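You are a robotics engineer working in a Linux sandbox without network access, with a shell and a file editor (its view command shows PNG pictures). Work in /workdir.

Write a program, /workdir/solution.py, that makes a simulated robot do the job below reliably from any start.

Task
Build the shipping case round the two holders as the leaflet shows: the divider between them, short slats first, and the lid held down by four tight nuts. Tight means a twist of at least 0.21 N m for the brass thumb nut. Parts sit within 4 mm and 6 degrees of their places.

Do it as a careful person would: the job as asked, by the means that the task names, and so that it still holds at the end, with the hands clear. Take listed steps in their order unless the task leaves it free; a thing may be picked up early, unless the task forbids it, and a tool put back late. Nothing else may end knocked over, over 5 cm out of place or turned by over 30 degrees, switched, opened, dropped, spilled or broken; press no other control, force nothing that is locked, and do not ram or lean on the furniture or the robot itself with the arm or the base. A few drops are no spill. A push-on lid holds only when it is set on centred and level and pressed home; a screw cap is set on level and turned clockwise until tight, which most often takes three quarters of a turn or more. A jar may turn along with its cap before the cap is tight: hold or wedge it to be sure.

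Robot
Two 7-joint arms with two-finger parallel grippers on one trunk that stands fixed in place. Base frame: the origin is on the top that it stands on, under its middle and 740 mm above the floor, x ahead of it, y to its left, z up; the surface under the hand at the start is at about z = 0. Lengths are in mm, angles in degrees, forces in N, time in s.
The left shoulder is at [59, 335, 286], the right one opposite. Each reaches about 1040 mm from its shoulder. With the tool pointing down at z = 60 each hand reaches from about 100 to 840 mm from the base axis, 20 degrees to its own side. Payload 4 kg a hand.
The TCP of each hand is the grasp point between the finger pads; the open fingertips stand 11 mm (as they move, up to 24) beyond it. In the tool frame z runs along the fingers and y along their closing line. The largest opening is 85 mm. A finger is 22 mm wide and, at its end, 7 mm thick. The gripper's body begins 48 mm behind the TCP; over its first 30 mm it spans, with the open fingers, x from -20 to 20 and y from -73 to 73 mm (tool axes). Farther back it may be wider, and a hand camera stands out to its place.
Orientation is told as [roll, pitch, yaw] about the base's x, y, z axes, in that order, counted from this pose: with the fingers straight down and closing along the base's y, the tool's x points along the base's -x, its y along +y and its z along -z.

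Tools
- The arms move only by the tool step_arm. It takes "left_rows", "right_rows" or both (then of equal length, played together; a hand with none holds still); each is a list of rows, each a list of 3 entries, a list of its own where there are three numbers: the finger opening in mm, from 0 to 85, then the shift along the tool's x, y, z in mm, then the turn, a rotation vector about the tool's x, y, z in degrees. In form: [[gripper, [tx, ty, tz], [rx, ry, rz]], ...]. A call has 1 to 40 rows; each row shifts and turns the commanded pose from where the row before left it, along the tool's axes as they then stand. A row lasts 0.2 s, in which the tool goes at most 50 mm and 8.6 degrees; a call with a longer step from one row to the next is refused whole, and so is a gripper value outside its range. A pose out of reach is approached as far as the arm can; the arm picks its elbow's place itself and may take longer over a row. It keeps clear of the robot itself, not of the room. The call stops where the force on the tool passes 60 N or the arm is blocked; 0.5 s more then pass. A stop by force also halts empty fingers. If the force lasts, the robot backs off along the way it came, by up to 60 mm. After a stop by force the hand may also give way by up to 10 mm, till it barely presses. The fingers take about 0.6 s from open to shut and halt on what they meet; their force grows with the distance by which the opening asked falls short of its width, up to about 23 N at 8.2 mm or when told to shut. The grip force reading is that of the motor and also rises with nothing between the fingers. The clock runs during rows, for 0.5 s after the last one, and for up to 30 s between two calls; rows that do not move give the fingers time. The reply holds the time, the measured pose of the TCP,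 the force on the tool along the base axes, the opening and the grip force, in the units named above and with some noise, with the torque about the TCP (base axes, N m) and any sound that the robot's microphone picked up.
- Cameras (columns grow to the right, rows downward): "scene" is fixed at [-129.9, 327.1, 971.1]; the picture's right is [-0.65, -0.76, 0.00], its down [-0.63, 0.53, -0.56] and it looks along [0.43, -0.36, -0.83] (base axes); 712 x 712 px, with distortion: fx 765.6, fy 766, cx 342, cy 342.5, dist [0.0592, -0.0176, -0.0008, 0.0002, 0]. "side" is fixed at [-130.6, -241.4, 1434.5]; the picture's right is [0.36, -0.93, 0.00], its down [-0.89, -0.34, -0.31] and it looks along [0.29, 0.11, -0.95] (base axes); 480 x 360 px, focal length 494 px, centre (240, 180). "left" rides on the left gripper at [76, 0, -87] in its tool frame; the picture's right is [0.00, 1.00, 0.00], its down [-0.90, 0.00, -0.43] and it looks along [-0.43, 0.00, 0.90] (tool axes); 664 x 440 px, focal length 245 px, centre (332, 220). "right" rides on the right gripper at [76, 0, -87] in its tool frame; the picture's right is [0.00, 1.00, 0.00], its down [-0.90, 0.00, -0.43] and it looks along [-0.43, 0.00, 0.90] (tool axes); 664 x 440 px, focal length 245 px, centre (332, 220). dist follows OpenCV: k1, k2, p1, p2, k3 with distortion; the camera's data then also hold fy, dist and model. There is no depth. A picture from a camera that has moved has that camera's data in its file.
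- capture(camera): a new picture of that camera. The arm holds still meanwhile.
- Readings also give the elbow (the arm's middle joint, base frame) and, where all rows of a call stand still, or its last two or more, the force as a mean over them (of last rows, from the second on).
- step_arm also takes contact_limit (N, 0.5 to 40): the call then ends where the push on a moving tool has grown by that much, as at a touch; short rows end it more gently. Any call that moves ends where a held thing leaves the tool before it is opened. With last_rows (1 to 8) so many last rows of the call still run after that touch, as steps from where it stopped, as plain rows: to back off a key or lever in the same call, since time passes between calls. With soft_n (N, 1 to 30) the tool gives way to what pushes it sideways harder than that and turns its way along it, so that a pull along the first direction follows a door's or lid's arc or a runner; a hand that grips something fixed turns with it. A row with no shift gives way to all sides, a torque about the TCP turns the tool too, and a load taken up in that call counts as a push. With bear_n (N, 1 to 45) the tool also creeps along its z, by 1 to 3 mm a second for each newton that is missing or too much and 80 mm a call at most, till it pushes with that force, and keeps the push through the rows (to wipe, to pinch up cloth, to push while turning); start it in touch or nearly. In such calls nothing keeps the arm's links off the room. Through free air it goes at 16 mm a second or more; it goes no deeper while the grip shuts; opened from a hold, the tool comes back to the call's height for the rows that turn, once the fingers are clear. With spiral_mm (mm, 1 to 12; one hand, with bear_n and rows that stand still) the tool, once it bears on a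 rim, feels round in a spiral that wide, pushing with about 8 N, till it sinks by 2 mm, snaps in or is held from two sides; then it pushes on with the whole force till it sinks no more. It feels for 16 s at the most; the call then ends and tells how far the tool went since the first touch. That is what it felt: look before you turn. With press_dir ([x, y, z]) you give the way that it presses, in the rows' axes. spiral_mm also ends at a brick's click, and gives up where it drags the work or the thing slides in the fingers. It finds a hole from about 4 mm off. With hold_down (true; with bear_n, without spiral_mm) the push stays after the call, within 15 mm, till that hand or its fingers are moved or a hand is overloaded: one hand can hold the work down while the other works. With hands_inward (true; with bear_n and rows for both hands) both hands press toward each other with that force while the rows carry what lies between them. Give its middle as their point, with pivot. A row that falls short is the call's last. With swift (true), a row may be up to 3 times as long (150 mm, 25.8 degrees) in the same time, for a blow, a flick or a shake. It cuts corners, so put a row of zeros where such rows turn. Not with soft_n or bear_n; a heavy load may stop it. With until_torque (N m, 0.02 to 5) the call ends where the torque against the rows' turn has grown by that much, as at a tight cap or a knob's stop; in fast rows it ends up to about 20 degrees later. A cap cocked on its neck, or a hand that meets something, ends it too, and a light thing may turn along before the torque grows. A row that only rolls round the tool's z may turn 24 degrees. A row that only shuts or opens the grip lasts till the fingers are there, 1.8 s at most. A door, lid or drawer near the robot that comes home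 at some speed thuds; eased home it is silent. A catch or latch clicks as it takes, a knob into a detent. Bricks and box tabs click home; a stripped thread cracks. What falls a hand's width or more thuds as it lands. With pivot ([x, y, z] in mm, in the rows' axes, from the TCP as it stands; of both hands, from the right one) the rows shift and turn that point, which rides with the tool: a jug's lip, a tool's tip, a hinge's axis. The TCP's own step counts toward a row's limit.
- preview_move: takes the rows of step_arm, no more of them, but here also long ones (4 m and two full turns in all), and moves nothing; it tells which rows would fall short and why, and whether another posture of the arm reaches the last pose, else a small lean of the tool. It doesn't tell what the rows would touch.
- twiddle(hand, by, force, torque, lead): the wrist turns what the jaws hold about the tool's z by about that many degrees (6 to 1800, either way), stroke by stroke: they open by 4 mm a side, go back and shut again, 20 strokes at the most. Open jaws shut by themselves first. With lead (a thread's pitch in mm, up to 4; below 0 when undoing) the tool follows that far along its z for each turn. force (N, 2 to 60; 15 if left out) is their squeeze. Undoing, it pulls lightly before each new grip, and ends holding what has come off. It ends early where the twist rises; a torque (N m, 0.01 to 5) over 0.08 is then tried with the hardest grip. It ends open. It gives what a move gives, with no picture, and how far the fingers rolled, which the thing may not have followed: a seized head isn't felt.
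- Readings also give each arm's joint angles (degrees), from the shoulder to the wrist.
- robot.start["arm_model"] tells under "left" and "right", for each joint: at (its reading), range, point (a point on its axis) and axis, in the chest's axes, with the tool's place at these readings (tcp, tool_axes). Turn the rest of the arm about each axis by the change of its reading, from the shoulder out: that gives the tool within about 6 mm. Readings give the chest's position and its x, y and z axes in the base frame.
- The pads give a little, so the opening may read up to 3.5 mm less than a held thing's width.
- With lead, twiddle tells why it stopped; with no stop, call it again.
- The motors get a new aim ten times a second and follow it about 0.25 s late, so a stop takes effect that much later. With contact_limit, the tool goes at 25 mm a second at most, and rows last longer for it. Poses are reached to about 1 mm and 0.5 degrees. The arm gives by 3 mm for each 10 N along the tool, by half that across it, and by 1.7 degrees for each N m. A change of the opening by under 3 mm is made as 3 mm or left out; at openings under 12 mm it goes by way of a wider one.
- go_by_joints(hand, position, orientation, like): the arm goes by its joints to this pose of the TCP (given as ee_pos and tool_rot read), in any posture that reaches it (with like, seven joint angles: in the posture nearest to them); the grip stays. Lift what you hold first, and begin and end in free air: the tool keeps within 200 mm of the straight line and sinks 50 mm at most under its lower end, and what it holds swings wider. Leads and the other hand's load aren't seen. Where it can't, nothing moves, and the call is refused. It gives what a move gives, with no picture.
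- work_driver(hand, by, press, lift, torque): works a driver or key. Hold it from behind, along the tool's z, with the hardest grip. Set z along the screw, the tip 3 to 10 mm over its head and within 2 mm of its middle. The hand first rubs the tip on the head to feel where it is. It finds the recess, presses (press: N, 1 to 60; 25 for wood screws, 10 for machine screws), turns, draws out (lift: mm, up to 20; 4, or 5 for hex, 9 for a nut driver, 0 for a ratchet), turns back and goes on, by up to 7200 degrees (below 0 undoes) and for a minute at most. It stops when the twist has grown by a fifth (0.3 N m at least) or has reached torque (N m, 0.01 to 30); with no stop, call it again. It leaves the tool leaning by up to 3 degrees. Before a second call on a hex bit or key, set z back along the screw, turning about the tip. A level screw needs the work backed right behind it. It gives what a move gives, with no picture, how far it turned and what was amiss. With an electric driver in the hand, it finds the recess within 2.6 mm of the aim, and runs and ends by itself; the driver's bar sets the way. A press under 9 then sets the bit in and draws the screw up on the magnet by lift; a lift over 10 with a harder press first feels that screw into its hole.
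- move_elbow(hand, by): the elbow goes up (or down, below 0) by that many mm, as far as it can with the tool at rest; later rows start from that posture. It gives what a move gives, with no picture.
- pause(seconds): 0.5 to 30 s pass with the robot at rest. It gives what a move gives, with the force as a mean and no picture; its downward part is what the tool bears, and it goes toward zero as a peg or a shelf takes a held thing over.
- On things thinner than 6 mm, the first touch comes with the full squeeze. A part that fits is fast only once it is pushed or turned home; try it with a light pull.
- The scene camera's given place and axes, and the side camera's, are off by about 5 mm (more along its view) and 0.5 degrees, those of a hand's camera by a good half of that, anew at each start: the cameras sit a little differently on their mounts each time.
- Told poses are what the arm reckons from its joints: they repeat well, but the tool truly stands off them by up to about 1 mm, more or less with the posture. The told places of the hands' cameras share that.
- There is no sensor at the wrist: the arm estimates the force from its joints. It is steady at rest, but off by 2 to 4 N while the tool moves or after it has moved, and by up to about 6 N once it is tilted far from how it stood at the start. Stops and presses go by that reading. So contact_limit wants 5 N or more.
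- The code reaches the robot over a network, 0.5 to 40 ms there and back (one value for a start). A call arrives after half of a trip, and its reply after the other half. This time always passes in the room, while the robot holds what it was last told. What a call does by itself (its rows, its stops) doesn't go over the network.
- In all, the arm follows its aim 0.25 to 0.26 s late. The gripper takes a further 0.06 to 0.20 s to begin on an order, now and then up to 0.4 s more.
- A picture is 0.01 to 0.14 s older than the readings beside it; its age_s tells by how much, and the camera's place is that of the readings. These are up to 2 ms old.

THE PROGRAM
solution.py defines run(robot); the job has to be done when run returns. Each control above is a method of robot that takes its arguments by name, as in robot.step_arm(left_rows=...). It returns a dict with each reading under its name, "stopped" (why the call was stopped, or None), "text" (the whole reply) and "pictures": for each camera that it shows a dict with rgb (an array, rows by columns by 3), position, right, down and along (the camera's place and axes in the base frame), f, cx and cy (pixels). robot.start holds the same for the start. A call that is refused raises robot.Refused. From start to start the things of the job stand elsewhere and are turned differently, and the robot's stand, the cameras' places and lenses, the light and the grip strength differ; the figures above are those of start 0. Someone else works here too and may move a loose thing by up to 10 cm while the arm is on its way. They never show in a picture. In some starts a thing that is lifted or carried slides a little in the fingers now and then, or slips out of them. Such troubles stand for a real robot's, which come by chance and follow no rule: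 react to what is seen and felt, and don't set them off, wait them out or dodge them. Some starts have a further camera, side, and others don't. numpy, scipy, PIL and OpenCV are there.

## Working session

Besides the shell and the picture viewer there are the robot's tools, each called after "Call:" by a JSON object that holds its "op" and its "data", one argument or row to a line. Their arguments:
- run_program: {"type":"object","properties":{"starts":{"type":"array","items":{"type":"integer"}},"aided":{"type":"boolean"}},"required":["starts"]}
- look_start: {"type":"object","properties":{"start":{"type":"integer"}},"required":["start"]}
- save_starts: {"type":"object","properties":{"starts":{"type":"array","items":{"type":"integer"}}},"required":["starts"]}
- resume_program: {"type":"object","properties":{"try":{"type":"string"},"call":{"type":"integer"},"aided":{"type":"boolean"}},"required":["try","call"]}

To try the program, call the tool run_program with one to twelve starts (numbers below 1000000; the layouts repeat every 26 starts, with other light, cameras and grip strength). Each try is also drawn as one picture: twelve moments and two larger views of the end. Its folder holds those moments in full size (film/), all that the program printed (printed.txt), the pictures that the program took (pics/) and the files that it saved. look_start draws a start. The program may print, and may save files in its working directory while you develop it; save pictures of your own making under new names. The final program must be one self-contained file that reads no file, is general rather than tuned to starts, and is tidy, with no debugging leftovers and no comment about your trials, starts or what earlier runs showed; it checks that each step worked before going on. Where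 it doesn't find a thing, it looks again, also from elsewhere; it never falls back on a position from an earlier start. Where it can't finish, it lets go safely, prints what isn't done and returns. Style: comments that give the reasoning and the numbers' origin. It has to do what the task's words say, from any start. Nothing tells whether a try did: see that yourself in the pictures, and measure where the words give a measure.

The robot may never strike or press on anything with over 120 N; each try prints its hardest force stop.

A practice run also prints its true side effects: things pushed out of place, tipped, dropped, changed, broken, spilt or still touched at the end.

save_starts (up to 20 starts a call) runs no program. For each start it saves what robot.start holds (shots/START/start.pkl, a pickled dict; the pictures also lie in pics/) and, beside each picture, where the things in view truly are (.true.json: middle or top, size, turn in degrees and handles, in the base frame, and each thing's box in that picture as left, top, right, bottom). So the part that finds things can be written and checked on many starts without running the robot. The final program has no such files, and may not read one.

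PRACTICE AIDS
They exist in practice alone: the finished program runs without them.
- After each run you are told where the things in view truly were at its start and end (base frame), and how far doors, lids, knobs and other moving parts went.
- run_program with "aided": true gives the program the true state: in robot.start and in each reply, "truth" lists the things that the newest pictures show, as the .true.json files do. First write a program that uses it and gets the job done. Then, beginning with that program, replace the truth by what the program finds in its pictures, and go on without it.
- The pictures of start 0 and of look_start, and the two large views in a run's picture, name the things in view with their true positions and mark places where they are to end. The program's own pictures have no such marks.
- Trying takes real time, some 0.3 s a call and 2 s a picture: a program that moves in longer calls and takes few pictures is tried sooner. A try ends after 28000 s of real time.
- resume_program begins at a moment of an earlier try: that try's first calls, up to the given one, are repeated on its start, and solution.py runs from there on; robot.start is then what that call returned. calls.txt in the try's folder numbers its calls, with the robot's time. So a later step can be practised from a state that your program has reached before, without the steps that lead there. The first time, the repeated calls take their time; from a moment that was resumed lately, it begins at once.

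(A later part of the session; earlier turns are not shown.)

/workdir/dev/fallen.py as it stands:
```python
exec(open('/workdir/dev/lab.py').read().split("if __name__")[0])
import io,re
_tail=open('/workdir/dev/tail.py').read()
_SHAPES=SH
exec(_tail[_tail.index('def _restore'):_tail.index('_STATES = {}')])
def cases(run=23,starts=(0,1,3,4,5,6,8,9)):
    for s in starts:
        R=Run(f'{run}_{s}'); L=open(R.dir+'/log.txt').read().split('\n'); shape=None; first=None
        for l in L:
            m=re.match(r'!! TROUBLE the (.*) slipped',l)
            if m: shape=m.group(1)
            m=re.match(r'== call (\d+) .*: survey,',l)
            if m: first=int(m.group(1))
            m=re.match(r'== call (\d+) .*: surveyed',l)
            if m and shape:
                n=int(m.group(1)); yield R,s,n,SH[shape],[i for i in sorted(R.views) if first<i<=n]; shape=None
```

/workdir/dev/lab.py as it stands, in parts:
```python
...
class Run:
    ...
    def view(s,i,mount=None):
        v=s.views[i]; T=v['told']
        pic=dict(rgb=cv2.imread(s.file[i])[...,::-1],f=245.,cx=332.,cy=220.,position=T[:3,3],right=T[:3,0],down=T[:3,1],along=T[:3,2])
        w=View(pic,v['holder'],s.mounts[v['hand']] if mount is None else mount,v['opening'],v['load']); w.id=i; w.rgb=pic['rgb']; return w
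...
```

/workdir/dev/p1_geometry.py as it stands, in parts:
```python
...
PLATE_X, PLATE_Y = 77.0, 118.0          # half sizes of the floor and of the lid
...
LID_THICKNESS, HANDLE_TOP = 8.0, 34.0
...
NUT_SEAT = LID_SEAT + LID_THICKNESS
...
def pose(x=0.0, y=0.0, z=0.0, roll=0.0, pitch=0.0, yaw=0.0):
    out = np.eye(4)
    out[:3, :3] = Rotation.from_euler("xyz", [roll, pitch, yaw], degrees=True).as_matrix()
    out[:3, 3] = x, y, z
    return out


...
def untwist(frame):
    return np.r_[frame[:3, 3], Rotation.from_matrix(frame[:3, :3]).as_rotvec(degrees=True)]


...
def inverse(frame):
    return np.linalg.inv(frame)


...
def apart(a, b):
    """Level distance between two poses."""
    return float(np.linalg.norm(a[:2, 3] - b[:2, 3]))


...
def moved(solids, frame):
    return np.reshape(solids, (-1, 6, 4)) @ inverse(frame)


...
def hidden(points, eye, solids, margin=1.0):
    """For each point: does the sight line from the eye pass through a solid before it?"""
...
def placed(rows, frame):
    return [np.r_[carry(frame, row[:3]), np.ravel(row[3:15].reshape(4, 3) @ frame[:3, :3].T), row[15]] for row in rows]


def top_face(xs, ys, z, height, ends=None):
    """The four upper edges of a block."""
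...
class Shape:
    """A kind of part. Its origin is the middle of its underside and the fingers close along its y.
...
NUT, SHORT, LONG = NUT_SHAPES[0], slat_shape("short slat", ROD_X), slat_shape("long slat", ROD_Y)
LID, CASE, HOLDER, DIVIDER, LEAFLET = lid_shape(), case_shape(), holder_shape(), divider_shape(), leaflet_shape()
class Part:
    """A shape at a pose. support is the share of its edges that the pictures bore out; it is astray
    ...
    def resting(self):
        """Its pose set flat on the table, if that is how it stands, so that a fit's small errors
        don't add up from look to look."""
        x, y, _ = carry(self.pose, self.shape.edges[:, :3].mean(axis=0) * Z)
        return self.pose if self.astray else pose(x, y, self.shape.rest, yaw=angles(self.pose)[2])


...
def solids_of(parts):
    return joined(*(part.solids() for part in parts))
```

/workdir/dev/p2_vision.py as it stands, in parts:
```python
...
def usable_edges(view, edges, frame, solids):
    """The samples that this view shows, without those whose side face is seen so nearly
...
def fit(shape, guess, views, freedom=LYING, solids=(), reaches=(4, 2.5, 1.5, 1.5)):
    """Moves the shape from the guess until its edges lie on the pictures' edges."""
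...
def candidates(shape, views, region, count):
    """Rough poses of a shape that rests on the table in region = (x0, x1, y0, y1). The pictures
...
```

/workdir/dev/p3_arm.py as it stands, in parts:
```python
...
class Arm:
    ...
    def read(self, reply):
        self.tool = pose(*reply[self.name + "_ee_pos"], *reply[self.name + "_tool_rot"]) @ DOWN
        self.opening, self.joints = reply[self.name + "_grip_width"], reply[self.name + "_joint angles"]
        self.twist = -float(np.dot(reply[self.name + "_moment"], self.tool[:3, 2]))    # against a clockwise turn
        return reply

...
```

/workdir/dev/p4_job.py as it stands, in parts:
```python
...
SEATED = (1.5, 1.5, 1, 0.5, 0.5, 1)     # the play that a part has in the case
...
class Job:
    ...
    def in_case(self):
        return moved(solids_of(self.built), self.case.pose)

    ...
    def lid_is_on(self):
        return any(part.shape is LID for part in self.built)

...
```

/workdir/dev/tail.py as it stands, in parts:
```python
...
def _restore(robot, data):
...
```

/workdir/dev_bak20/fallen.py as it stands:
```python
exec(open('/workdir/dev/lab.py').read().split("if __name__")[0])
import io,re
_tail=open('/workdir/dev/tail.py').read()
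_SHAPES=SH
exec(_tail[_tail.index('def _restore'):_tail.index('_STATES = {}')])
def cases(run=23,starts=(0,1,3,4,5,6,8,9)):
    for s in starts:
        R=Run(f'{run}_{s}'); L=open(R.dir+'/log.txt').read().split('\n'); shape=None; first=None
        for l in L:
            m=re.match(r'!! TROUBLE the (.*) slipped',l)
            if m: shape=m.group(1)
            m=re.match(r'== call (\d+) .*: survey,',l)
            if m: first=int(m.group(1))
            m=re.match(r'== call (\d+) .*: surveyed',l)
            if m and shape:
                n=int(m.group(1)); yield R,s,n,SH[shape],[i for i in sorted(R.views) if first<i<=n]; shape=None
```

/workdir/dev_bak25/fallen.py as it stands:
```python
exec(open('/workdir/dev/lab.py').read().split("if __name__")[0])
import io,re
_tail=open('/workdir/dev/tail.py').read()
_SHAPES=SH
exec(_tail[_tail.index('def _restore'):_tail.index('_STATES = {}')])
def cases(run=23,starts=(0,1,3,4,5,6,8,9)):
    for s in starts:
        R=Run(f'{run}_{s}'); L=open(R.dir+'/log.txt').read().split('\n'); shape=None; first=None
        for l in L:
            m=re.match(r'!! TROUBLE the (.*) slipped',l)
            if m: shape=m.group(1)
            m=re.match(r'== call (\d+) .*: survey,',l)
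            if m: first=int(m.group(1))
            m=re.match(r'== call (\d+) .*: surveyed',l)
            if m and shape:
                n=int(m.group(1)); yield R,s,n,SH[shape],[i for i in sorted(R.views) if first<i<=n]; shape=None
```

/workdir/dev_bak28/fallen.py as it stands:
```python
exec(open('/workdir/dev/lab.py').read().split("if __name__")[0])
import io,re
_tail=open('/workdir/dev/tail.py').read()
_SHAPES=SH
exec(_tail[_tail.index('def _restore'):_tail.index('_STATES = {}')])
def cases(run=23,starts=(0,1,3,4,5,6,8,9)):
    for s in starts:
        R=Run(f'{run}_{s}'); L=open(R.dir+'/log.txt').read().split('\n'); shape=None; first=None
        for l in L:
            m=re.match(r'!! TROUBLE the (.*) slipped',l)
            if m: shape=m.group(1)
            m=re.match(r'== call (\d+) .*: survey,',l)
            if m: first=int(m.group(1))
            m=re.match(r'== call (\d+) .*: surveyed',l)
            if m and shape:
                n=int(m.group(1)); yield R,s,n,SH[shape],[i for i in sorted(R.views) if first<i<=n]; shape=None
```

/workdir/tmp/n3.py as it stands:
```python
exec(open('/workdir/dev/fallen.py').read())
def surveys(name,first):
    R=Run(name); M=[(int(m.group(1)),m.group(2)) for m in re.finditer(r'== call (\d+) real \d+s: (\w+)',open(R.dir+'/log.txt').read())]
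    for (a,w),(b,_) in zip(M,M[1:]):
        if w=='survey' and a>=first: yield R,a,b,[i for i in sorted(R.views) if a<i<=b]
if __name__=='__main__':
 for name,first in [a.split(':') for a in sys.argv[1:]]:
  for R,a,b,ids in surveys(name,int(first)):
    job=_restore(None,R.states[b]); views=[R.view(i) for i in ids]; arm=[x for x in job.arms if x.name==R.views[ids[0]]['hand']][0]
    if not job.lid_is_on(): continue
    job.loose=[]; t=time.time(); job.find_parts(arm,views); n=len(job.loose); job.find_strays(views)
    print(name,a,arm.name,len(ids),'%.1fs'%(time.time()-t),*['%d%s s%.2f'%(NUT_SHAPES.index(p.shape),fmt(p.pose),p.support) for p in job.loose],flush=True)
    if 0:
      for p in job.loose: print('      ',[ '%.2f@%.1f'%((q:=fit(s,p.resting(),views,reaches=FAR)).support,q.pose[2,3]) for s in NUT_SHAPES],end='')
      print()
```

View /workdir/tmp/a.jpg

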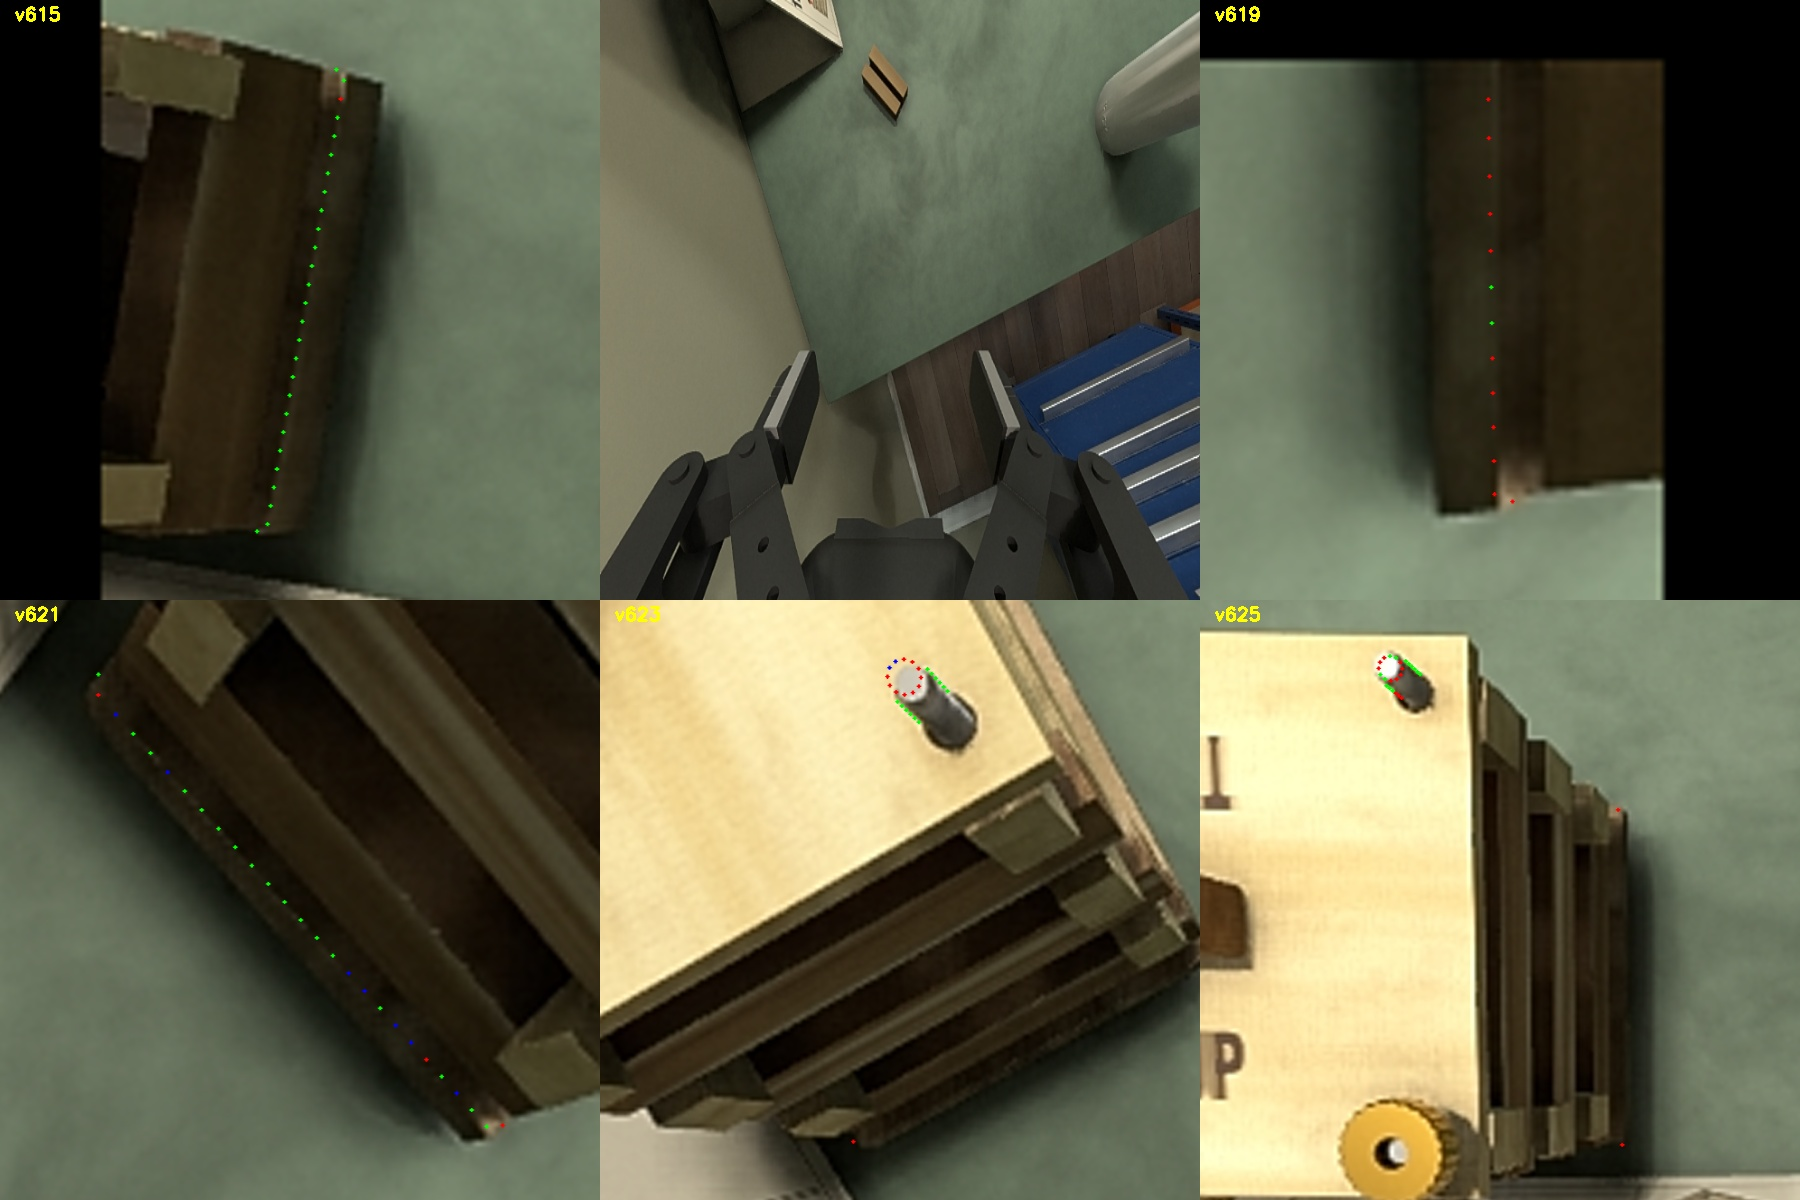

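```bash
cd /workdir && cat > tmp/c3.py <<'E'
exec(open('/workdir/tmp/n3.py').read().split("if __name__")[0])
xs,ys=(-PLATE_X, PLATE_X), (-PLATE_Y, PLATE_Y)
CL=Shape("case",[[r[:16] for r in CASE.edges],top_face(xs,ys,NUT_SEAT,LID_THICKNESS)],0.5)
C2=Shape("case",[top_face(xs,ys,NUT_SEAT,LID_THICKNESS)],0.5)
for name in sys.argv[1:]:
  true=None
  for R,a,b,ids in surveys(name,0):
    job=_restore(None,R.states[a]); views=[R.view(i) for i in ids]
    if not job.lid_is_on(): continue
    if true is None: true=job.case.resting()
    out=[]
    for S in (CASE,CL,C2):
        def f(g):
            g=g@pose(yaw=180*(g[0,0]<0)); sol=moved(solids_of(job.built),g)
            p=fit(S,g,views,solids=sol); return p,sum(len(usable_edges(v,S.edges,g,sol)) for v in views)
        t=f(true); cs=[f(c.pose) for c in candidates(S,views,(230,580,-300,300),6)]
        good=max([c[0].support for c in cs if apart(c[0].pose,true)<5],default=0)
        bad=max([(c[0].support,c[1]) for c in cs if apart(c[0].pose,true)>=5],default=(0,0))
        out.append('%.2f n%3d d%.1f cand %.2f bad %.2f/%3d'%(t[0].support,t[1],apart(t[0].pose,true),good,*bad))
    print(name,a,' | '.join(out),flush=True)
E
(python3 tmp/c3.py 29_42 29_39 > tmp/o1 & python3 tmp/c3.py 29_41 29_37 > tmp/o2; wait; cat tmp/o1 tmp/o2)
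```

```text
29_42 397 0.78 n367 d0.3 cand 0.00 bad 0.29/168 | 0.70 n674 d2.1 cand 0.71 bad 0.35/735 | 0.97 n307 d2.2 cand 0.97 bad 0.59/303
29_42 410 0.62 n163 d2.7 cand 0.00 bad 0.52/ 79 | 0.71 n278 d2.1 cand 0.70 bad 0.41/301 | 0.76 n115 d2.2 cand 0.76 bad 0.68/127
29_42 436 0.64 n658 d0.9 cand 0.00 bad 0.20/134 | 0.71 n1240 d1.6 cand 0.71 bad 0.30/1371 | 0.93 n582 d1.8 cand 0.93 bad 0.58/594
29_42 497 0.64 n410 d1.5 cand 0.00 bad 0.31/423 | 0.65 n745 d1.5 cand 0.63 bad 0.39/740 | 0.80 n335 d1.6 cand 0.80 bad 0.52/336
29_42 555 0.60 n387 d2.5 cand 0.00 bad 0.27/150 | 0.60 n597 d2.8 cand 0.61 bad 0.34/600 | 0.69 n210 d2.9 cand 0.70 bad 0.48/236
29_42 601 0.71 n107 d2.1 cand 0.00 bad 0.37/ 62 | 0.70 n207 d3.2 cand 0.00 bad 0.50/208 | 0.75 n100 d2.2 cand 0.75 bad 0.67/110
29_42 613 0.64 n139 d1.4 cand 0.00 bad 0.67/ 43 | 0.74 n251 d1.5 cand 0.72 bad 0.48/195 | 0.96 n112 d3.6 cand 0.92 bad 0.60/131
29_42 625 0.86 n137 d1.0 cand 0.00 bad 0.51/ 77 | 0.82 n384 d1.2 cand 0.82 bad 0.45/295 | 0.87 n247 d2.1 cand 0.84 bad 0.56/156
29_42 638 0.49 n 78 d5.4 cand 0.00 bad 0.46/ 26 | 0.73 n296 d2.2 cand 0.74 bad 0.41/318 | 0.89 n218 d2.2 cand 0.89 bad 0.58/191
29_42 648 0.84 n104 d0.7 cand 0.00 bad 0.26/ 87 | 0.73 n350 d2.3 cand 0.73 bad 0.43/380 | 0.85 n246 d2.4 cand 0.85 bad 0.53/258
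29_42 660 0.65 n126 d3.7 cand 0.00 bad 0.35/120 | 0.66 n413 d1.9 cand 0.66 bad 0.44/304 | 0.78 n287 d2.0 cand 0.78 bad 0.50/194
29_42 672 0.47 n132 d5.1 cand 0.00 bad 0.48/ 27 | 0.69 n414 d1.8 cand 0.71 bad 0.40/399 | 0.83 n282 d1.8 cand 0.84 bad 0.56/272
29_39 451 0.71 n298 d1.3 cand 0.00 bad 0.21/147 | 0.74 n491 d1.2 cand 0.74 bad 0.35/455 | 0.84 n193 d0.7 cand 0.84 bad 0.51/184
29_39 464 0.51 n232 d1.5 cand 0.00 bad 0.22/ 82 | 0.67 n375 d2.2 cand 0.67 bad 0.35/370 | 0.90 n143 d2.3 cand 0.90 bad 0.67/130
29_39 477 0.53 n229 d0.6 cand 0.00 bad 0.38/126 | 0.52 n366 d1.1 cand 0.60 bad 0.50/104 | 0.89 n137 d1.8 cand 0.90 bad 0.54/146
29_39 502 0.61 n566 d2.0 cand 0.00 bad 0.18/607 | 0.62 n956 d1.5 cand 0.62 bad 0.29/992 | 0.74 n390 d1.0 cand 0.75 bad 0.47/413
29_39 526 0.56 n259 d0.7 cand 0.00 bad 0.23/ 71 | 0.62 n389 d0.7 cand 0.59 bad 0.33/364 | 0.92 n130 d1.5 cand 0.91 bad 0.63/139
29_39 621 0.46 n283 d7.6 cand 0.00 bad 0.44/273 | 0.54 n521 d1.4 cand 0.54 bad 0.36/588 | 0.79 n238 d0.9 cand 0.78 bad 0.48/237
29_39 645 0.53 n298 d1.0 cand 0.00 bad 0.27/188 | 0.58 n570 d0.8 cand 0.57 bad 0.39/626 | 0.82 n272 d0.5 cand 0.81 bad 0.52/238
29_39 669 0.75 n130 d1.8 cand 0.00 bad 0.38/ 48 | 0.63 n294 d1.2 cand 0.61 bad 0.46/275 | 0.66 n164 d0.6 cand 0.66 bad 0.48/147
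29_41 421 0.73 n341 d0.4 cand 0.00 bad 0.32/246 | 0.82 n649 d0.7 cand 0.82 bad 0.36/630 | 0.97 n308 d0.7 cand 0.97 bad 0.60/298
29_41 434 0.86 n169 d0.7 cand 0.00 bad 0.38/104 | 0.84 n280 d0.7 cand 0.83 bad 0.49/307 | 0.99 n111 d0.2 cand 0.99 bad 0.70/110
29_41 459 0.73 n583 d0.2 cand 0.00 bad 0.24/344 | 0.78 n1021 d0.9 cand 0.78 bad 0.36/960 | 0.95 n438 d0.7 cand 0.94 bad 0.56/427
29_41 517 0.66 n492 d1.1 cand 0.00 bad 0.27/445 | 0.69 n857 d1.3 cand 0.68 bad 0.45/987 | 0.94 n365 d0.7 cand 0.96 bad 0.62/405
29_41 552 0.78 n546 d1.3 cand 0.00 bad 0.24/561 | 0.81 n1077 d0.6 cand 0.80 bad 0.37/1145 | 0.96 n531 d0.6 cand 0.95 bad 0.56/475
29_41 576 0.75 n253 d0.2 cand 0.00 bad 0.37/ 86 | 0.82 n531 d0.5 cand 0.79 bad 0.41/491 | 0.92 n278 d0.5 cand 0.93 bad 0.52/182
29_41 628 0.77 n172 d0.7 cand 0.00 bad 0.41/ 79 | 0.67 n279 d1.2 cand 0.64 bad 0.38/273 | 0.94 n107 d2.6 cand 0.94 bad 0.70/113
29_41 664 0.76 n512 d1.0 cand 0.00 bad 0.19/270 | 0.66 n914 d1.6 cand 0.64 bad 0.48/742 | 0.96 n402 d2.3 cand 0.97 bad 0.56/457
29_41 688 0.78 n180 d0.4 cand 0.00 bad 0.50/ 68 | 0.77 n438 d1.3 cand 0.77 bad 0.51/402 | 0.98 n258 d1.6 cand 0.98 bad 0.60/252
29_41 737 0.67 n205 d0.4 cand 0.00 bad 0.24/241 | 0.79 n568 d1.2 cand 0.79 bad 0.45/557 | 0.92 n363 d1.6 cand 0.93 bad 0.50/361
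29_41 773 0.79 n248 d0.6 cand 0.00 bad 0.00/  0 | 0.81 n850 d1.2 cand 0.82 bad 0.43/733 | 0.96 n602 d1.3 cand 0.96 bad 0.57/569
29_41 797 0.88 n142 d1.1 cand 0.00 bad 0.27/ 60 | 0.78 n238 d1.2 cand 0.78 bad 0.48/179 | 0.97 n 96 d1.6 cand 0.97 bad 0.59/120
29_41 810 0.82 n101 d0.9 cand 0.00 bad 0.47/ 70 | 0.84 n198 d0.8 cand 0.84 bad 0.44/221 | 0.97 n 97 d1.8 cand 0.97 bad 0.70/118
29_41 822 0.73 n183 d0.8 cand 0.00 bad 0.00/  0 | 0.82 n762 d1.8 cand 0.82 bad 0.47/779 | 0.93 n579 d1.8 cand 0.93 bad 0.58/521
29_41 845 0.77 n232 d0.4 cand 0.00 bad 0.00/  0 | 0.65 n771 d1.1 cand 0.65 bad 0.44/799 | 0.95 n539 d1.2 cand 0.95 bad 0.57/558
29_41 869 0.83 n 99 d1.1 cand 0.00 bad 0.22/ 51 | 0.75 n197 d1.1 cand 0.74 bad 0.41/202 | 0.98 n 98 d1.5 cand 0.98 bad 0.69/ 80
29_41 882 0.79 n 97 d1.7 cand 0.00 bad 1.00/ 26 | 0.75 n146 d1.7 cand 0.00 bad 0.55/ 56 | 1.00 n 49 d1.7 cand 1.00 bad 0.70/ 56
29_41 892 0.69 n250 d0.8 cand 0.00 bad 0.00/  0 | 0.80 n925 d1.1 cand 0.80 bad 0.46/796 | 0.93 n675 d1.4 cand 0.93 bad 0.58/541
29_41 917 0.67 n209 d0.3 cand 0.00 bad 0.00/  0 | 0.75 n819 d1.3 cand 0.76 bad 0.48/837 | 0.94 n610 d1.3 cand 0.94 bad 0.57/608
29_37 452 0.86 n329 d0.9 cand 0.00 bad 0.33/206 | 0.84 n623 d1.4 cand 0.84 bad 0.34/602 | 0.92 n294 d1.8 cand 0.91 bad 0.51/297
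29_37 465 0.79 n165 d1.4 cand 0.00 bad 0.48/ 79 | 0.78 n284 d1.3 cand 0.78 bad 0.40/358 | 0.87 n119 d1.2 cand 0.87 bad 0.54/136
29_37 498 0.71 n754 d0.7 cand 0.00 bad 0.00/  0 | 0.72 n1448 d1.2 cand 0.71 bad 0.34/1446 | 0.89 n694 d1.4 cand 0.89 bad 0.54/674
29_37 537 0.77 n606 d0.8 cand 0.00 bad 0.00/  0 | 0.80 n1278 d1.7 cand 0.80 bad 0.36/1287 | 0.89 n672 d1.9 cand 0.89 bad 0.49/713
29_37 609 0.63 n383 d0.8 cand 0.00 bad 0.30/434 | 0.65 n610 d1.2 cand 0.64 bad 0.35/649 | 0.89 n227 d1.5 cand 0.89 bad 0.63/250
29_37 655 0.58 n263 d1.3 cand 0.00 bad 0.31/314 | 0.63 n471 d1.4 cand 0.64 bad 0.37/510 | 0.91 n208 d1.4 cand 0.91 bad 0.60/232
29_37 679 0.59 n339 d1.0 cand 0.00 bad 0.17/204 | 0.68 n614 d1.0 cand 0.68 bad 0.35/627 | 0.92 n275 d1.2 cand 0.92 bad 0.68/250
29_37 703 0.83 n178 d0.9 cand 0.00 bad 0.38/120 | 0.87 n373 d1.2 cand 0.86 bad 0.54/362 | 0.98 n195 d1.4 cand 0.96 bad 0.58/146
29_37 716 0.87 n 78 d1.5 cand 0.00 bad 0.39/ 72 | 0.93 n281 d1.6 cand 0.93 bad 0.56/306 | 0.99 n203 d1.7 cand 0.99 bad 0.56/186
29_37 726 0.55 n287 d1.4 cand 0.00 bad 0.30/303 | 0.66 n519 d1.4 cand 0.68 bad 0.34/542 | 0.94 n232 d1.7 cand 0.93 bad 0.47/273
29_37 751 0.62 n256 d0.5 cand 0.00 bad 0.30/280 | 0.68 n474 d1.7 cand 0.66 bad 0.38/517 | 0.91 n218 d1.3 cand 0.92 bad 0.68/232
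29_37 775 0.87 n103 d1.1 cand 0.00 bad 0.40/133 | 0.89 n342 d1.8 cand 0.89 bad 0.48/373 | 0.97 n239 d2.0 cand 0.98 bad 0.62/250
29_37 788 0.83 n142 d1.4 cand 0.81 bad 0.43/ 93 | 0.82 n410 d1.5 cand 0.85 bad 0.51/395 | 0.95 n268 d1.9 cand 0.95 bad 0.60/179
29_37 800 0.61 n313 d0.5 cand 0.00 bad 0.41/124 | 0.70 n541 d0.9 cand 0.71 bad 0.28/537 | 0.95 n228 d1.3 cand 0.94 bad 0.72/204
29_37 823 0.55 n291 d0.8 cand 0.00 bad 0.27/260 | 0.67 n495 d1.1 cand 0.68 bad 0.34/466 | 0.92 n204 d1.4 cand 0.91 bad 0.59/240
29_37 847 0.86 n157 d1.6 cand 0.00 bad 0.40/ 45 | 0.88 n426 d1.7 cand 0.89 bad 0.53/370 | 0.96 n269 d2.1 cand 0.95 bad 0.57/261
```

```bash
cd /workdir && dev/lg 25_22 "case isn't where" 12 22; cat > tmp/c4.py <<'E'
exec(open('/workdir/tmp/n3.py').read().split("if __name__")[0])
def as_built(job):
    rows=np.array([row for part in [Part(CASE,pose())]+job.built for row in placed(part.shape.edges,part.pose)])
    return Shape("case",[rows[~hidden(rows[:,:3],2000*Z,solids_of(job.built))]])
for name in sys.argv[1:]:
  true=None
  for R,a,b,ids in surveys(name,0):
    job=_restore(None,R.states[a]); views=[R.view(i) for i in ids]
    if not job.built: continue
    if true is None or not job.lid_is_on(): true=job.case.resting()
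    out=[]
    for S in (CASE,as_built(job)):
        t0=time.time()
        def f(g):
            g=g@pose(yaw=180*(g[0,0]<0)); sol=moved(solids_of(job.built),g)
            p=fit(S,g,views,solids=sol); return p,sum(len(usable_edges(v,S.edges,g,sol)) for v in views)
        t=f(true); cs=[f(c.pose) for c in candidates(S,views,(230,580,-300,300),6)]
        good=max([c[0].support for c in cs if apart(c[0].pose,true)<5],default=0)
        bad=max([(c[0].support,c[1]) for c in cs if apart(c[0].pose,true)>=5],default=(0,0))
        out.append('%.2f n%4d d%.1f cand %.2f bad %.2f/%4d %.1fs'%(t[0].support,t[1],apart(t[0].pose,true),good,*bad,time.time()-t0))
    print(name,a,len(job.built),len(S.edges),' | '.join(out),flush=True)
E
(python3 tmp/c4.py 29_42 25_7 25_24 > tmp/o1 & python3 tmp/c4.py 29_39 25_17 25_19 25_2 > tmp/o2; wait; cat tmp/o1 tmp/o2)
```

```text
#761 t1167.1 left {5, cl8} [343.5, 142.5, 222.7] [0.1, -0.2, -163.3] F [1.2, -0.3, 1.7] w 25.9 g34 q [-4, 15, -45, 111, 12, 59, -63] stopped in row 5 (left hand): the force on the tool changed by as much as was
   fit513 nut hand [762] (-0.4 -0.9 27.5 | -180.0 0.2 20.0) moved [0.1, 0.0, 0.0, -0.0, 0.0, -0.0] s0.63
   fit514 nut hand [762] (-0.5 -0.2 28.4 | -179.9 4.0 20.0) moved [0.2, -0.7, -0.9, 0.1, -3.8, 0.0] s0.44
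   misfit 0.23 [195.3]
#763 t1168.3 left {3, cl16} [343.5, 142.4, 231.5] [0.1, -0.2, -163.3] F [1.2, 1.1, -1.3] w 25.9 g34 q [-4, 14, -46, 110, 11, 60, -63]  
#764 t1169.0 left {1} [343.3, 142.3, 244.5] [0.1, -0.2, -163.3] F [1.5, 0.8, -1.4] w 25.9 g34 q [-5, 13, -46, 108, 10, 63, -61]  
== call 764 real 1749s: insert, 1 steps left, next nut
   fit517 nut hand [765] (-0.5 -1.0 27.4 | 180.0 0.2 20.0) moved [-0.1, -0.0, 0.1, -0.0, 0.0, 0.0] s0.49
   fit518 nut hand [765] (-0.1 -0.3 28.0 | -180.0 4.3 20.0) moved [0.5, -0.5, -0.6, 0.0, -4.1, 0.0] s0.40
#766 t1170.6 left {3} [293.1, 142.8, 259.2] [0.1, -0.3, -163.8] F [1.5, 0.3, -1.8] w 25.9 g35 q [-6, 5, -48, 112, 4, 64, -59]  
#768 t1174.4 left {15} [393.9, 292.1, 259.6] [-0.3, 0.0, -163.3] F [1.8, 0.9, -0.2] w 25.9 g34 q [-32, 11, -45, 107, 9, 65, -33]  
   fit533 case  [767, 769] (397.3 36.1 0.0 | 0.0 -0.0 -4.2) moved [-1.1, -0.3, 0.0, 0.0, -0.0, -0.6] s0.37
!! TROUBLE the case isn't where it was
#770 t1177.1 left {7} [477.5, 500.9, 245.0] [0.1, 0.0, -160.2] F [0.9, 1.5, -1.2] w 25.9 g34 q [-48, 27, -38, 89, 17, 70, -13]  
#771 t1186.4 left {40, cl8} [478.0, 503.0, 50.9] [0.0, -0.1, -160.1] F [0.7, 0.6, 0.5] w 25.9 g34 q [-41, 43, -28, 104, 29, 41, -23]  
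#772 t1188.1 left {6, cl8} [477.6, 502.3, 25.2] [0.0, -0.1, -160.2] F [1.6, -0.3, 3.2] w 25.9 g34 q [-39, 45, -26, 104, 30, 37, -24]  
#773 t1189.1 left {1} [477.8, 502.2, 24.0] [0.0, -0.2, -160.2] F [2.2, -0.6, 1.5] w 35.2 g0 q [-39, 46, -26, 104, 30, 37, -24]  
#774 t1190.9 left {6} [476.2, 502.6, 240.7] [0.1, -0.1, -160.2] F [0.9, 1.2, -1.8] w 35.2 g0 q [-48, 27, -38, 90, 18, 69, -13]  
== call 774 real 1787s: survey, 1 steps left, next nut
#775 t1196.5 left {25} [393.0, 506.0, 270.0] [-0.3, 25.2, 9.7] F [0.5, 0.6, -0.7] w 85.1 g0 q [-59, 54, -83, 78, 41, 113, 151]  
#777 t1198.9 left {9} [492.1, 434.9, 320.6] [-0.1, 14.8, 70.3] F [0.6, 0.9, -1.0] w 85.1 g0 q [-56, 42, -72, 71, 25, 95, 100]  
#779 t1202.3 left {14} [413.1, 465.2, 289.6] [-0.5, 0.0, 149.8] F [0.7, -0.2, -1.3] w 85.1 g0 q [-60, 17, -52, 97, 14, 73, 36]  
#781 t1204.1 left {6} [402.4, 285.2, 260.4] [0.2, 10.0, 129.9] F [1.7, 2.7, -0.9] w 85.1 g0 q [-58, 11, -66, 111, 4, 57, 40]  
#783 t1208.3 left {18} [322.2, 204.9, 270.6] [-0.1, 20.0, 60.1] F [2.1, 0.3, -0.1] w 85.1 g0 q [-57, 34, -94, 111, 15, 70, 78]  
#785 t1211.5 left {13} [472.4, 165.5, 330.4] [-0.3, 20.3, -0.1] F [0.3, 0.2, -1.3] w 85.1 g0 q [-10, 51, -79, 58, 35, 114, 127]  
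   case (399.4 36.5 0.4 | 0.0 -0.2 -3.5) s0.51
   detect nut 0.5s
   detect nut 0.1s
== call 786 real 1812s: survey, 1 steps left, next nut
#787 t1216.6 left {10} [420.2, 500.5, 299.9] [0.1, -0.6, 40.0] F [1.1, 1.3, 0.1] w 85.1 g0 q [-75, 34, -82, 92, 35, 84, 130]  
#788 t1219.0 right {6} [391.3, -434.7, 270.2] [0.1, 25.1, -10.3] F [0.6, 1.2, 1.3] w 85.1 g0 q [-54, 47, -76, 84, 32, 105, 146]  
#790 t1221.4 right {9} [492.6, -364.6, 320.7] [0.1, 14.8, -69.6] F [0.9, -1.3, 0.3] w 85.1 g0 q [-48, 35, -63, 76, 16, 89, 98]  
#792 t1225.0 right {14} [412.0, -394.5, 289.4] [-0.2, 0.2, -150.1] F [0.2, -0.3, 0.8] w 85.1 g0 q [-45, 12, -41, 100, 8, 71, 32]  
#794 t1226.7 right {5} [402.4, -214.3, 259.4] [0.1, 9.6, -130.2] F [0.8, -0.9, 0.9] w 85.1 g0 q [-33, 10, -53, 110, 4, 56, 29]  
#796 t1231.1 right {18} [321.8, -136.1, 269.9] [0.3, 19.9, -59.7] F [2.4, -1.2, 0.4] w 85.1 g0 q [-42, 29, -86, 109, 11, 65, 74]  
29_42 120 4 846 0.59 n1270 d0.4 cand 0.60 bad 0.19/1200 1.5s | 0.60 n2185 d0.3 cand 0.60 bad 0.13/ 918 4.7s
29_42 397 16 286 0.77 n 372 d1.3 cand 0.00 bad 0.29/ 168 1.6s | 0.74 n 840 d1.2 cand 0.74 bad 0.28/ 851 1.6s
29_42 410 16 286 0.62 n 161 d2.6 cand 0.00 bad 0.52/  79 1.4s | 0.68 n 297 d2.3 cand 0.68 bad 0.43/ 290 1.7s
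29_42 436 16 286 0.66 n 684 d2.2 cand 0.00 bad 0.20/ 134 2.4s | 0.73 n1602 d0.9 cand 0.73 bad 0.35/1051 3.4s
29_42 497 17 290 0.64 n 408 d0.7 cand 0.00 bad 0.31/ 423 3.0s | 0.63 n 880 d1.4 cand 0.63 bad 0.38/1102 3.8s
29_42 555 18 294 0.61 n 392 d2.5 cand 0.00 bad 0.27/ 150 3.0s | 0.57 n 603 d2.9 cand 0.58 bad 0.38/ 741 3.9s
29_42 601 19 298 0.69 n 112 d1.5 cand 0.00 bad 0.37/  62 1.9s | 0.58 n 271 d3.5 cand 0.51 bad 0.36/ 317 1.9s
29_42 613 19 298 0.59 n 120 d3.4 cand 0.00 bad 0.67/  43 1.4s | 0.58 n 334 d2.3 cand 0.59 bad 0.33/ 292 2.6s
29_42 625 19 298 0.86 n 138 d0.6 cand 0.00 bad 0.51/  77 1.7s | 0.77 n 674 d1.6 cand 0.77 bad 0.33/ 510 2.1s
29_42 638 19 298 0.46 n  76 d2.6 cand 0.00 bad 0.46/  26 1.3s | 0.73 n 665 d1.7 cand 0.73 bad 0.33/ 696 1.9s
29_42 648 19 298 0.85 n 104 d2.2 cand 0.00 bad 0.26/  87 1.8s | 0.79 n 707 d2.0 cand 0.78 bad 0.23/ 874 2.0s
29_42 660 19 298 0.67 n 127 d3.8 cand 0.00 bad 0.35/ 120 1.5s | 0.75 n 751 d1.5 cand 0.76 bad 0.35/ 668 2.4s
29_42 672 19 298 0.78 n 142 d1.6 cand 0.00 bad 0.48/  27 1.8s | 0.67 n 955 d1.0 cand 0.68 bad 0.33/ 910 3.1s
25_7 164 6 1025 0.63 n 554 d1.0 cand 0.63 bad 0.40/ 543 1.9s | 0.57 n1306 d1.1 cand 0.57 bad 0.30/ 843 6.4s
25_7 207 7 1092 0.64 n1945 d0.6 cand 0.64 bad 0.22/1618 2.7s | 0.60 n4809 d0.3 cand 0.60 bad 0.28/5506 10.4s
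25_7 436 16 286 0.72 n 278 d1.3 cand 0.00 bad 0.30/ 152 1.8s | 0.72 n 574 d1.4 cand 0.72 bad 0.40/ 544 2.6s
25_7 449 16 286 0.73 n 214 d2.2 cand 0.00 bad 0.20/  98 1.7s | 0.84 n 421 d2.4 cand 0.83 bad 0.41/ 259 2.6s
25_7 474 16 286 0.73 n 575 d1.2 cand 0.00 bad 0.30/ 262 3.0s | 0.72 n1081 d1.5 cand 0.73 bad 0.44/1134 2.4s
25_7 526 17 290 0.81 n 248 d1.5 cand 0.00 bad 0.42/  67 1.7s | 0.77 n 590 d1.6 cand 0.77 bad 0.29/ 548 2.0s
25_7 543 17 290 0.70 n 214 d1.5 cand 0.00 bad 0.33/  78 1.7s | 0.74 n 561 d1.2 cand 0.74 bad 0.31/ 471 2.5s
25_7 555 17 290 0.64 n 239 d2.1 cand 0.00 bad 0.27/  56 2.0s | 0.81 n 443 d1.2 cand 0.82 bad 0.43/ 393 2.4s
25_7 574 17 290 0.84 n 161 d1.6 cand 0.00 bad 0.38/ 214 2.0s | 0.78 n 470 d1.7 cand 0.78 bad 0.47/ 283 2.5s
25_7 584 17 290 0.70 n 168 d2.1 cand 0.00 bad 0.49/  88 1.9s | 0.85 n 310 d1.2 cand 0.85 bad 0.51/ 320 1.8s
25_7 603 17 290 0.69 n 220 d1.9 cand 0.00 bad 0.46/  84 1.5s | 0.70 n 525 d1.3 cand 0.72 bad 0.29/ 452 2.2s
25_7 615 17 290 0.62 n 192 d3.2 cand 0.00 bad 0.21/ 105 1.9s | 0.75 n 421 d2.3 cand 0.75 bad 0.50/ 312 1.9s
25_7 634 17 290 0.77 n 224 d2.1 cand 0.00 bad 0.29/ 124 2.1s | 0.74 n 597 d2.5 cand 0.74 bad 0.27/ 537 2.5s
25_7 646 17 290 0.69 n 131 d1.3 cand 0.00 bad 0.29/  78 1.7s | 0.88 n 196 d1.4 cand 0.89 bad 0.52/ 196 2.1s
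25_7 665 17 290 0.87 n 230 d1.0 cand 0.00 bad 0.35/  69 1.7s | 0.84 n 732 d1.0 cand 0.84 bad 0.36/ 508 2.0s
25_7 677 17 290 0.75 n 150 d2.0 cand 0.00 bad 0.51/  74 1.4s | 0.87 n 289 d1.0 cand 0.87 bad 0.56/ 280 2.3s
25_24 187 7 1092 0.64 n 872 d0.4 cand 0.64 bad 0.19/ 787 2.1s | 0.62 n2177 d1.2 cand 0.62 bad 0.21/ 489 7.2s
25_24 394 16 286 0.57 n 334 d1.0 cand 0.00 bad 0.28/ 152 2.2s | 0.74 n 602 d0.9 cand 0.74 bad 0.40/ 619 2.5s
25_24 407 16 286 0.78 n 219 d0.2 cand 0.00 bad 0.41/ 108 2.1s | 0.75 n 393 d0.3 cand 0.74 bad 0.34/ 449 1.8s
29_39 166 6 1025 0.58 n1067 d0.4 cand 0.58 bad 0.32/1018 2.3s | 0.59 n2356 d0.7 cand 0.60 bad 0.25/2418 7.3s
29_39 220 7 1092 0.56 n 796 d1.7 cand 0.55 bad 0.24/ 727 1.5s | 0.55 n1980 d1.6 cand 0.55 bad 0.24/2274 6.5s
29_39 260 8 1118 0.63 n 784 d1.2 cand 0.64 bad 0.27/ 702 1.6s | 0.62 n2002 d2.1 cand 0.62 bad 0.27/2234 6.8s
29_39 451 16 286 0.71 n 298 d1.2 cand 0.00 bad 0.21/ 147 1.4s | 0.68 n 562 d1.0 cand 0.68 bad 0.32/ 540 1.6s
29_39 464 16 286 0.47 n 233 d1.0 cand 0.00 bad 0.22/  82 1.4s | 0.68 n 445 d1.7 cand 0.69 bad 0.34/ 277 1.5s
29_39 477 16 286 0.54 n 229 d0.5 cand 0.00 bad 0.38/ 126 1.5s | 0.63 n 436 d3.4 cand 0.63 bad 0.39/ 360 2.5s
29_39 502 16 286 0.61 n 567 d2.0 cand 0.00 bad 0.18/ 607 2.7s | 0.63 n1169 d1.5 cand 0.63 bad 0.26/1136 2.0s
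29_39 526 16 286 0.49 n 240 d0.3 cand 0.00 bad 0.23/  71 2.1s | 0.66 n 438 d0.4 cand 0.67 bad 0.40/ 382 2.8s
29_39 621 19 298 0.45 n 285 d7.9 cand 0.00 bad 0.44/ 273 2.5s | 0.68 n 928 d0.7 cand 0.68 bad 0.46/ 181 3.6s
29_39 645 19 298 0.50 n 277 d2.1 cand 0.00 bad 0.27/ 188 2.0s | 0.64 n 919 d1.1 cand 0.63 bad 0.36/ 165 3.0s
29_39 669 19 298 0.75 n 130 d1.8 cand 0.00 bad 0.38/  48 1.4s | 0.62 n 507 d1.8 cand 0.62 bad 0.28/ 334 2.0s
25_17 169 6 1025 0.71 n 928 d0.6 cand 0.71 bad 0.24/ 848 2.2s | 0.73 n2104 d0.6 cand 0.73 bad 0.26/2658 6.8s
25_17 371 14 1042 0.64 n 744 d0.6 cand 0.00 bad 0.24/ 663 2.5s | 0.77 n3245 d1.4 cand 0.77 bad 0.40/3312 10.4s
25_17 448 16 286 0.87 n 226 d0.4 cand 0.00 bad 0.43/ 141 1.7s | 0.75 n 428 d1.0 cand 0.75 bad 0.45/ 336 1.8s
25_17 460 16 286 0.69 n 315 d0.5 cand 0.00 bad 0.34/ 137 2.2s | 0.78 n 629 d1.2 cand 0.78 bad 0.37/ 441 1.9s
25_19 234 9 1144 0.72 n 717 d0.5 cand 0.71 bad 0.35/ 686 1.9s | 0.63 n2019 d0.4 cand 0.63 bad 0.30/2087 9.9s
25_19 380 15 980 0.82 n 237 d1.3 cand 0.00 bad 0.43/ 107 1.8s | 0.68 n 971 d1.0 cand 0.68 bad 0.40/ 513 7.2s
25_19 420 16 286 0.84 n 195 d1.4 cand 0.00 bad 0.45/ 101 1.5s | 0.80 n 386 d1.9 cand 0.81 bad 0.32/ 454 2.1s
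25_19 432 16 286 0.76 n 277 d0.3 cand 0.00 bad 0.25/ 281 2.0s | 0.78 n 690 d0.4 cand 0.78 bad 0.41/ 786 2.3s
25_2 151 5 956 0.73 n2308 d1.0 cand 0.73 bad 0.43/2240 2.7s | 0.70 n4964 d0.7 cand 0.70 bad 0.33/4727 8.9s
25_2 232 7 1092 0.74 n 778 d0.9 cand 0.00 bad 0.37/ 697 2.7s | 0.73 n1923 d0.5 cand 0.74 bad 0.27/1059 8.9s
25_2 422 14 1042 0.72 n 657 d0.9 cand 0.00 bad 0.31/ 659 2.6s | 0.60 n2515 d2.0 cand 0.61 bad 0.37/2545 10.7s
25_2 490 15 980 0.65 n 802 d0.5 cand 0.00 bad 0.23/ 686 2.7s | 0.62 n4037 d0.7 cand 0.62 bad 0.37/3553 9.2s
25_2 537 16 286 0.90 n 177 d0.9 cand 0.00 bad 0.59/  85 1.8s | 0.73 n 359 d1.7 cand 0.72 bad 0.32/ 342 1.9s
25_2 549 16 286 0.80 n 286 d0.8 cand 0.00 bad 0.34/ 134 1.6s | 0.73 n 745 d0.2 cand 0.73 bad 0.41/ 840 2.0s
```

```bash
cd /workdir && cat > tmp/d2.py <<'E'
exec(open('/workdir/tmp/n3.py').read().split("if __name__")[0])
names=sorted(d.split('/')[-1] for d in glob.glob('/workdir/runs/0*_start*') if int(d.split('/')[-1][:3])>=23)
for nm in names[int(sys.argv[1])::2]:
  name='%d_%s'%(int(nm[:3]),nm.split('start')[1])
  try: S=list(surveys(name,0))
  except Exception as e: continue
  L=open(S[0][0].dir+'/log.txt').read() if S else ''
  for R,a,b,ids in S:
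    try: job=_restore(None,R.states[a]); after=_restore(None,R.states[b])
    except Exception: continue
    step=getattr(job,'awaited',None)
    if not step or not ids or step.shape is NUT: continue
    views=[R.view(i) for i in ids]
    if step.shape is DIVIDER: gs=[pose(roll=r) for r in (0,1.5,-1.5,3,-3,4.5,-4.5)]
    else: gs=[pose(z=lift, pitch=lean) for lift, lean in [(0, 0), *itertools.product(np.arange(8, step.release - step.seat[2, 3] + 1, 8), (0, 3.5, -3.5))]]
    ps=[fit(step.shape,after.case.pose@step.seat@g,views,SEATED,job.in_case()) for g in gs]
    k=int(np.argmax([p.support for p in ps]))
    print(name,a,step.shape.name,len(ids),'first %.2f best %.2f'%(ps[0].support,ps[k].support),untwist(inverse(after.case.pose@step.seat)@ps[k].pose).round(1),'| loose',[(fmt(p.pose),round(p.support,2)) for p in after.loose if p.shape is step.shape and (p.astray or step.shape is DIVIDER)],'steps',len(job.steps),len(after.steps),flush=True)
E
(python3 tmp/d2.py 0 > tmp/o1 & python3 tmp/d2.py 1 > tmp/o2; wait; cat tmp/o1 tmp/o2 | sort | cut -c1-230)
```

```text
24_0 297 long slat 12 first 0.86 best 0.86 [ 0.2 -1.2  0.6 -0.3 -0.1  0.1] | loose [] steps 18 17
25_23 56 divider 6 first 0.45 best 0.95 [-0.8 -0.1  0.7  1.6 -0.   0.1] | loose [('(403.5 87.5 11.5 | -0.6 -0.1 180.0)', 0.81)] steps 20 20
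29_27 100 divider 6 first 0.37 best 0.67 [ 0.5 -0.3  0.2  3.2  0.2  0.1] | loose [('(317.6 68.8 9.9 | 88.5 2.6 93.7)', np.float64(0.68))] steps 20 20
29_27 112 divider 5 first 0.51 best 0.89 [ 0.9  0.5  0.1  3.2 -0.1 -0.1] | loose [('(317.6 68.8 9.9 | 88.5 2.6 93.7)', np.float64(0.68))] steps 20 20
29_27 123 divider 6 first 0.45 best 0.90 [0.6 0.2 0.1 3.2 0.1 0.1] | loose [('(317.6 68.8 9.9 | 88.5 2.6 93.7)', np.float64(0.68))] steps 20 20
29_27 135 divider 6 first 0.46 best 0.85 [ 0.8  1.   0.   3.8  0.1 -0.2] | loose [('(317.1 69.6 9.1 | 89.3 0.9 93.0)', np.float64(0.72))] steps 20 20
29_27 148 divider 5 first 0.48 best 0.92 [ 0.7  1.2 -0.7  3.8 -0.   0.1] | loose [('(470.4 -106.3 6.0 | -0.0 -0.0 120.6)', 0.79)] steps 20 20
29_27 158 divider 6 first 0.55 best 0.94 [ 0.7  0.6 -0.3  3.2 -0.1 -0. ] | loose [('(399.6 2.3 6.6 | 0.0 -0.0 2.8)', 0.73)] steps 20 20
29_27 174 divider 6 first 0.46 best 0.93 [ 0.7  0.3  0.1  3.2  0.1 -0. ] | loose [('(477.5 -56.4 9.6 | 88.3 2.3 -86.5)', np.float64(0.79))] steps 20 20
29_27 186 divider 6 first 0.50 best 0.86 [ 0.7 -0.1  0.2  3.1  0.   0. ] | loose [('(477.5 -56.4 9.6 | 88.3 2.3 -86.5)', np.float64(0.79))] steps 20 20
29_27 53 divider 6 first 0.46 best 0.90 [ 0.7 -0.3  0.2  3.1  0.1 -0.1] | loose [('(317.1 69.0 8.9 | 88.8 1.7 93.4)', np.float64(0.67))] steps 20 20
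29_27 65 divider 6 first 0.50 best 0.89 [ 0.6  0.1  0.3  3.2  0.1 -0. ] | loose [('(397.6 4.2 12.9 | -1.9 -0.2 -177.4)', np.float64(0.65))] steps 20 20
29_27 77 divider 6 first 0.55 best 0.90 [0.7 1.5 0.3 3.8 0.  0.1] | loose [('(498.7 -23.5 9.5 | 7.6 3.8 -87.7)', np.float64(0.64))] steps 20 20
33_57 53 divider 6 first 0.51 best 0.92 [-0.8  0.5 -0.6 -1.9 -0.1  0.1] | loose [('(404.4 -7.4 6.8 | -0.0 -0.0 0.1)', 0.79)] steps 7 7
33_57 71 divider 6 first 0.50 best 0.87 [-1.1  0.5  0.3 -2.2 -0.   0. ] | loose [('(405.2 -1.7 6.7 | 0.0 0.0 179.9)', 0.6)] steps 7 7
33_57 83 divider 6 first 0.47 best 0.92 [-0.8  0.3 -0.3 -2.1 -0.1  0.2] | loose [('(404.3 -6.9 6.6 | 0.1 -0.0 -179.9)', 0.73)] steps 7 7
```

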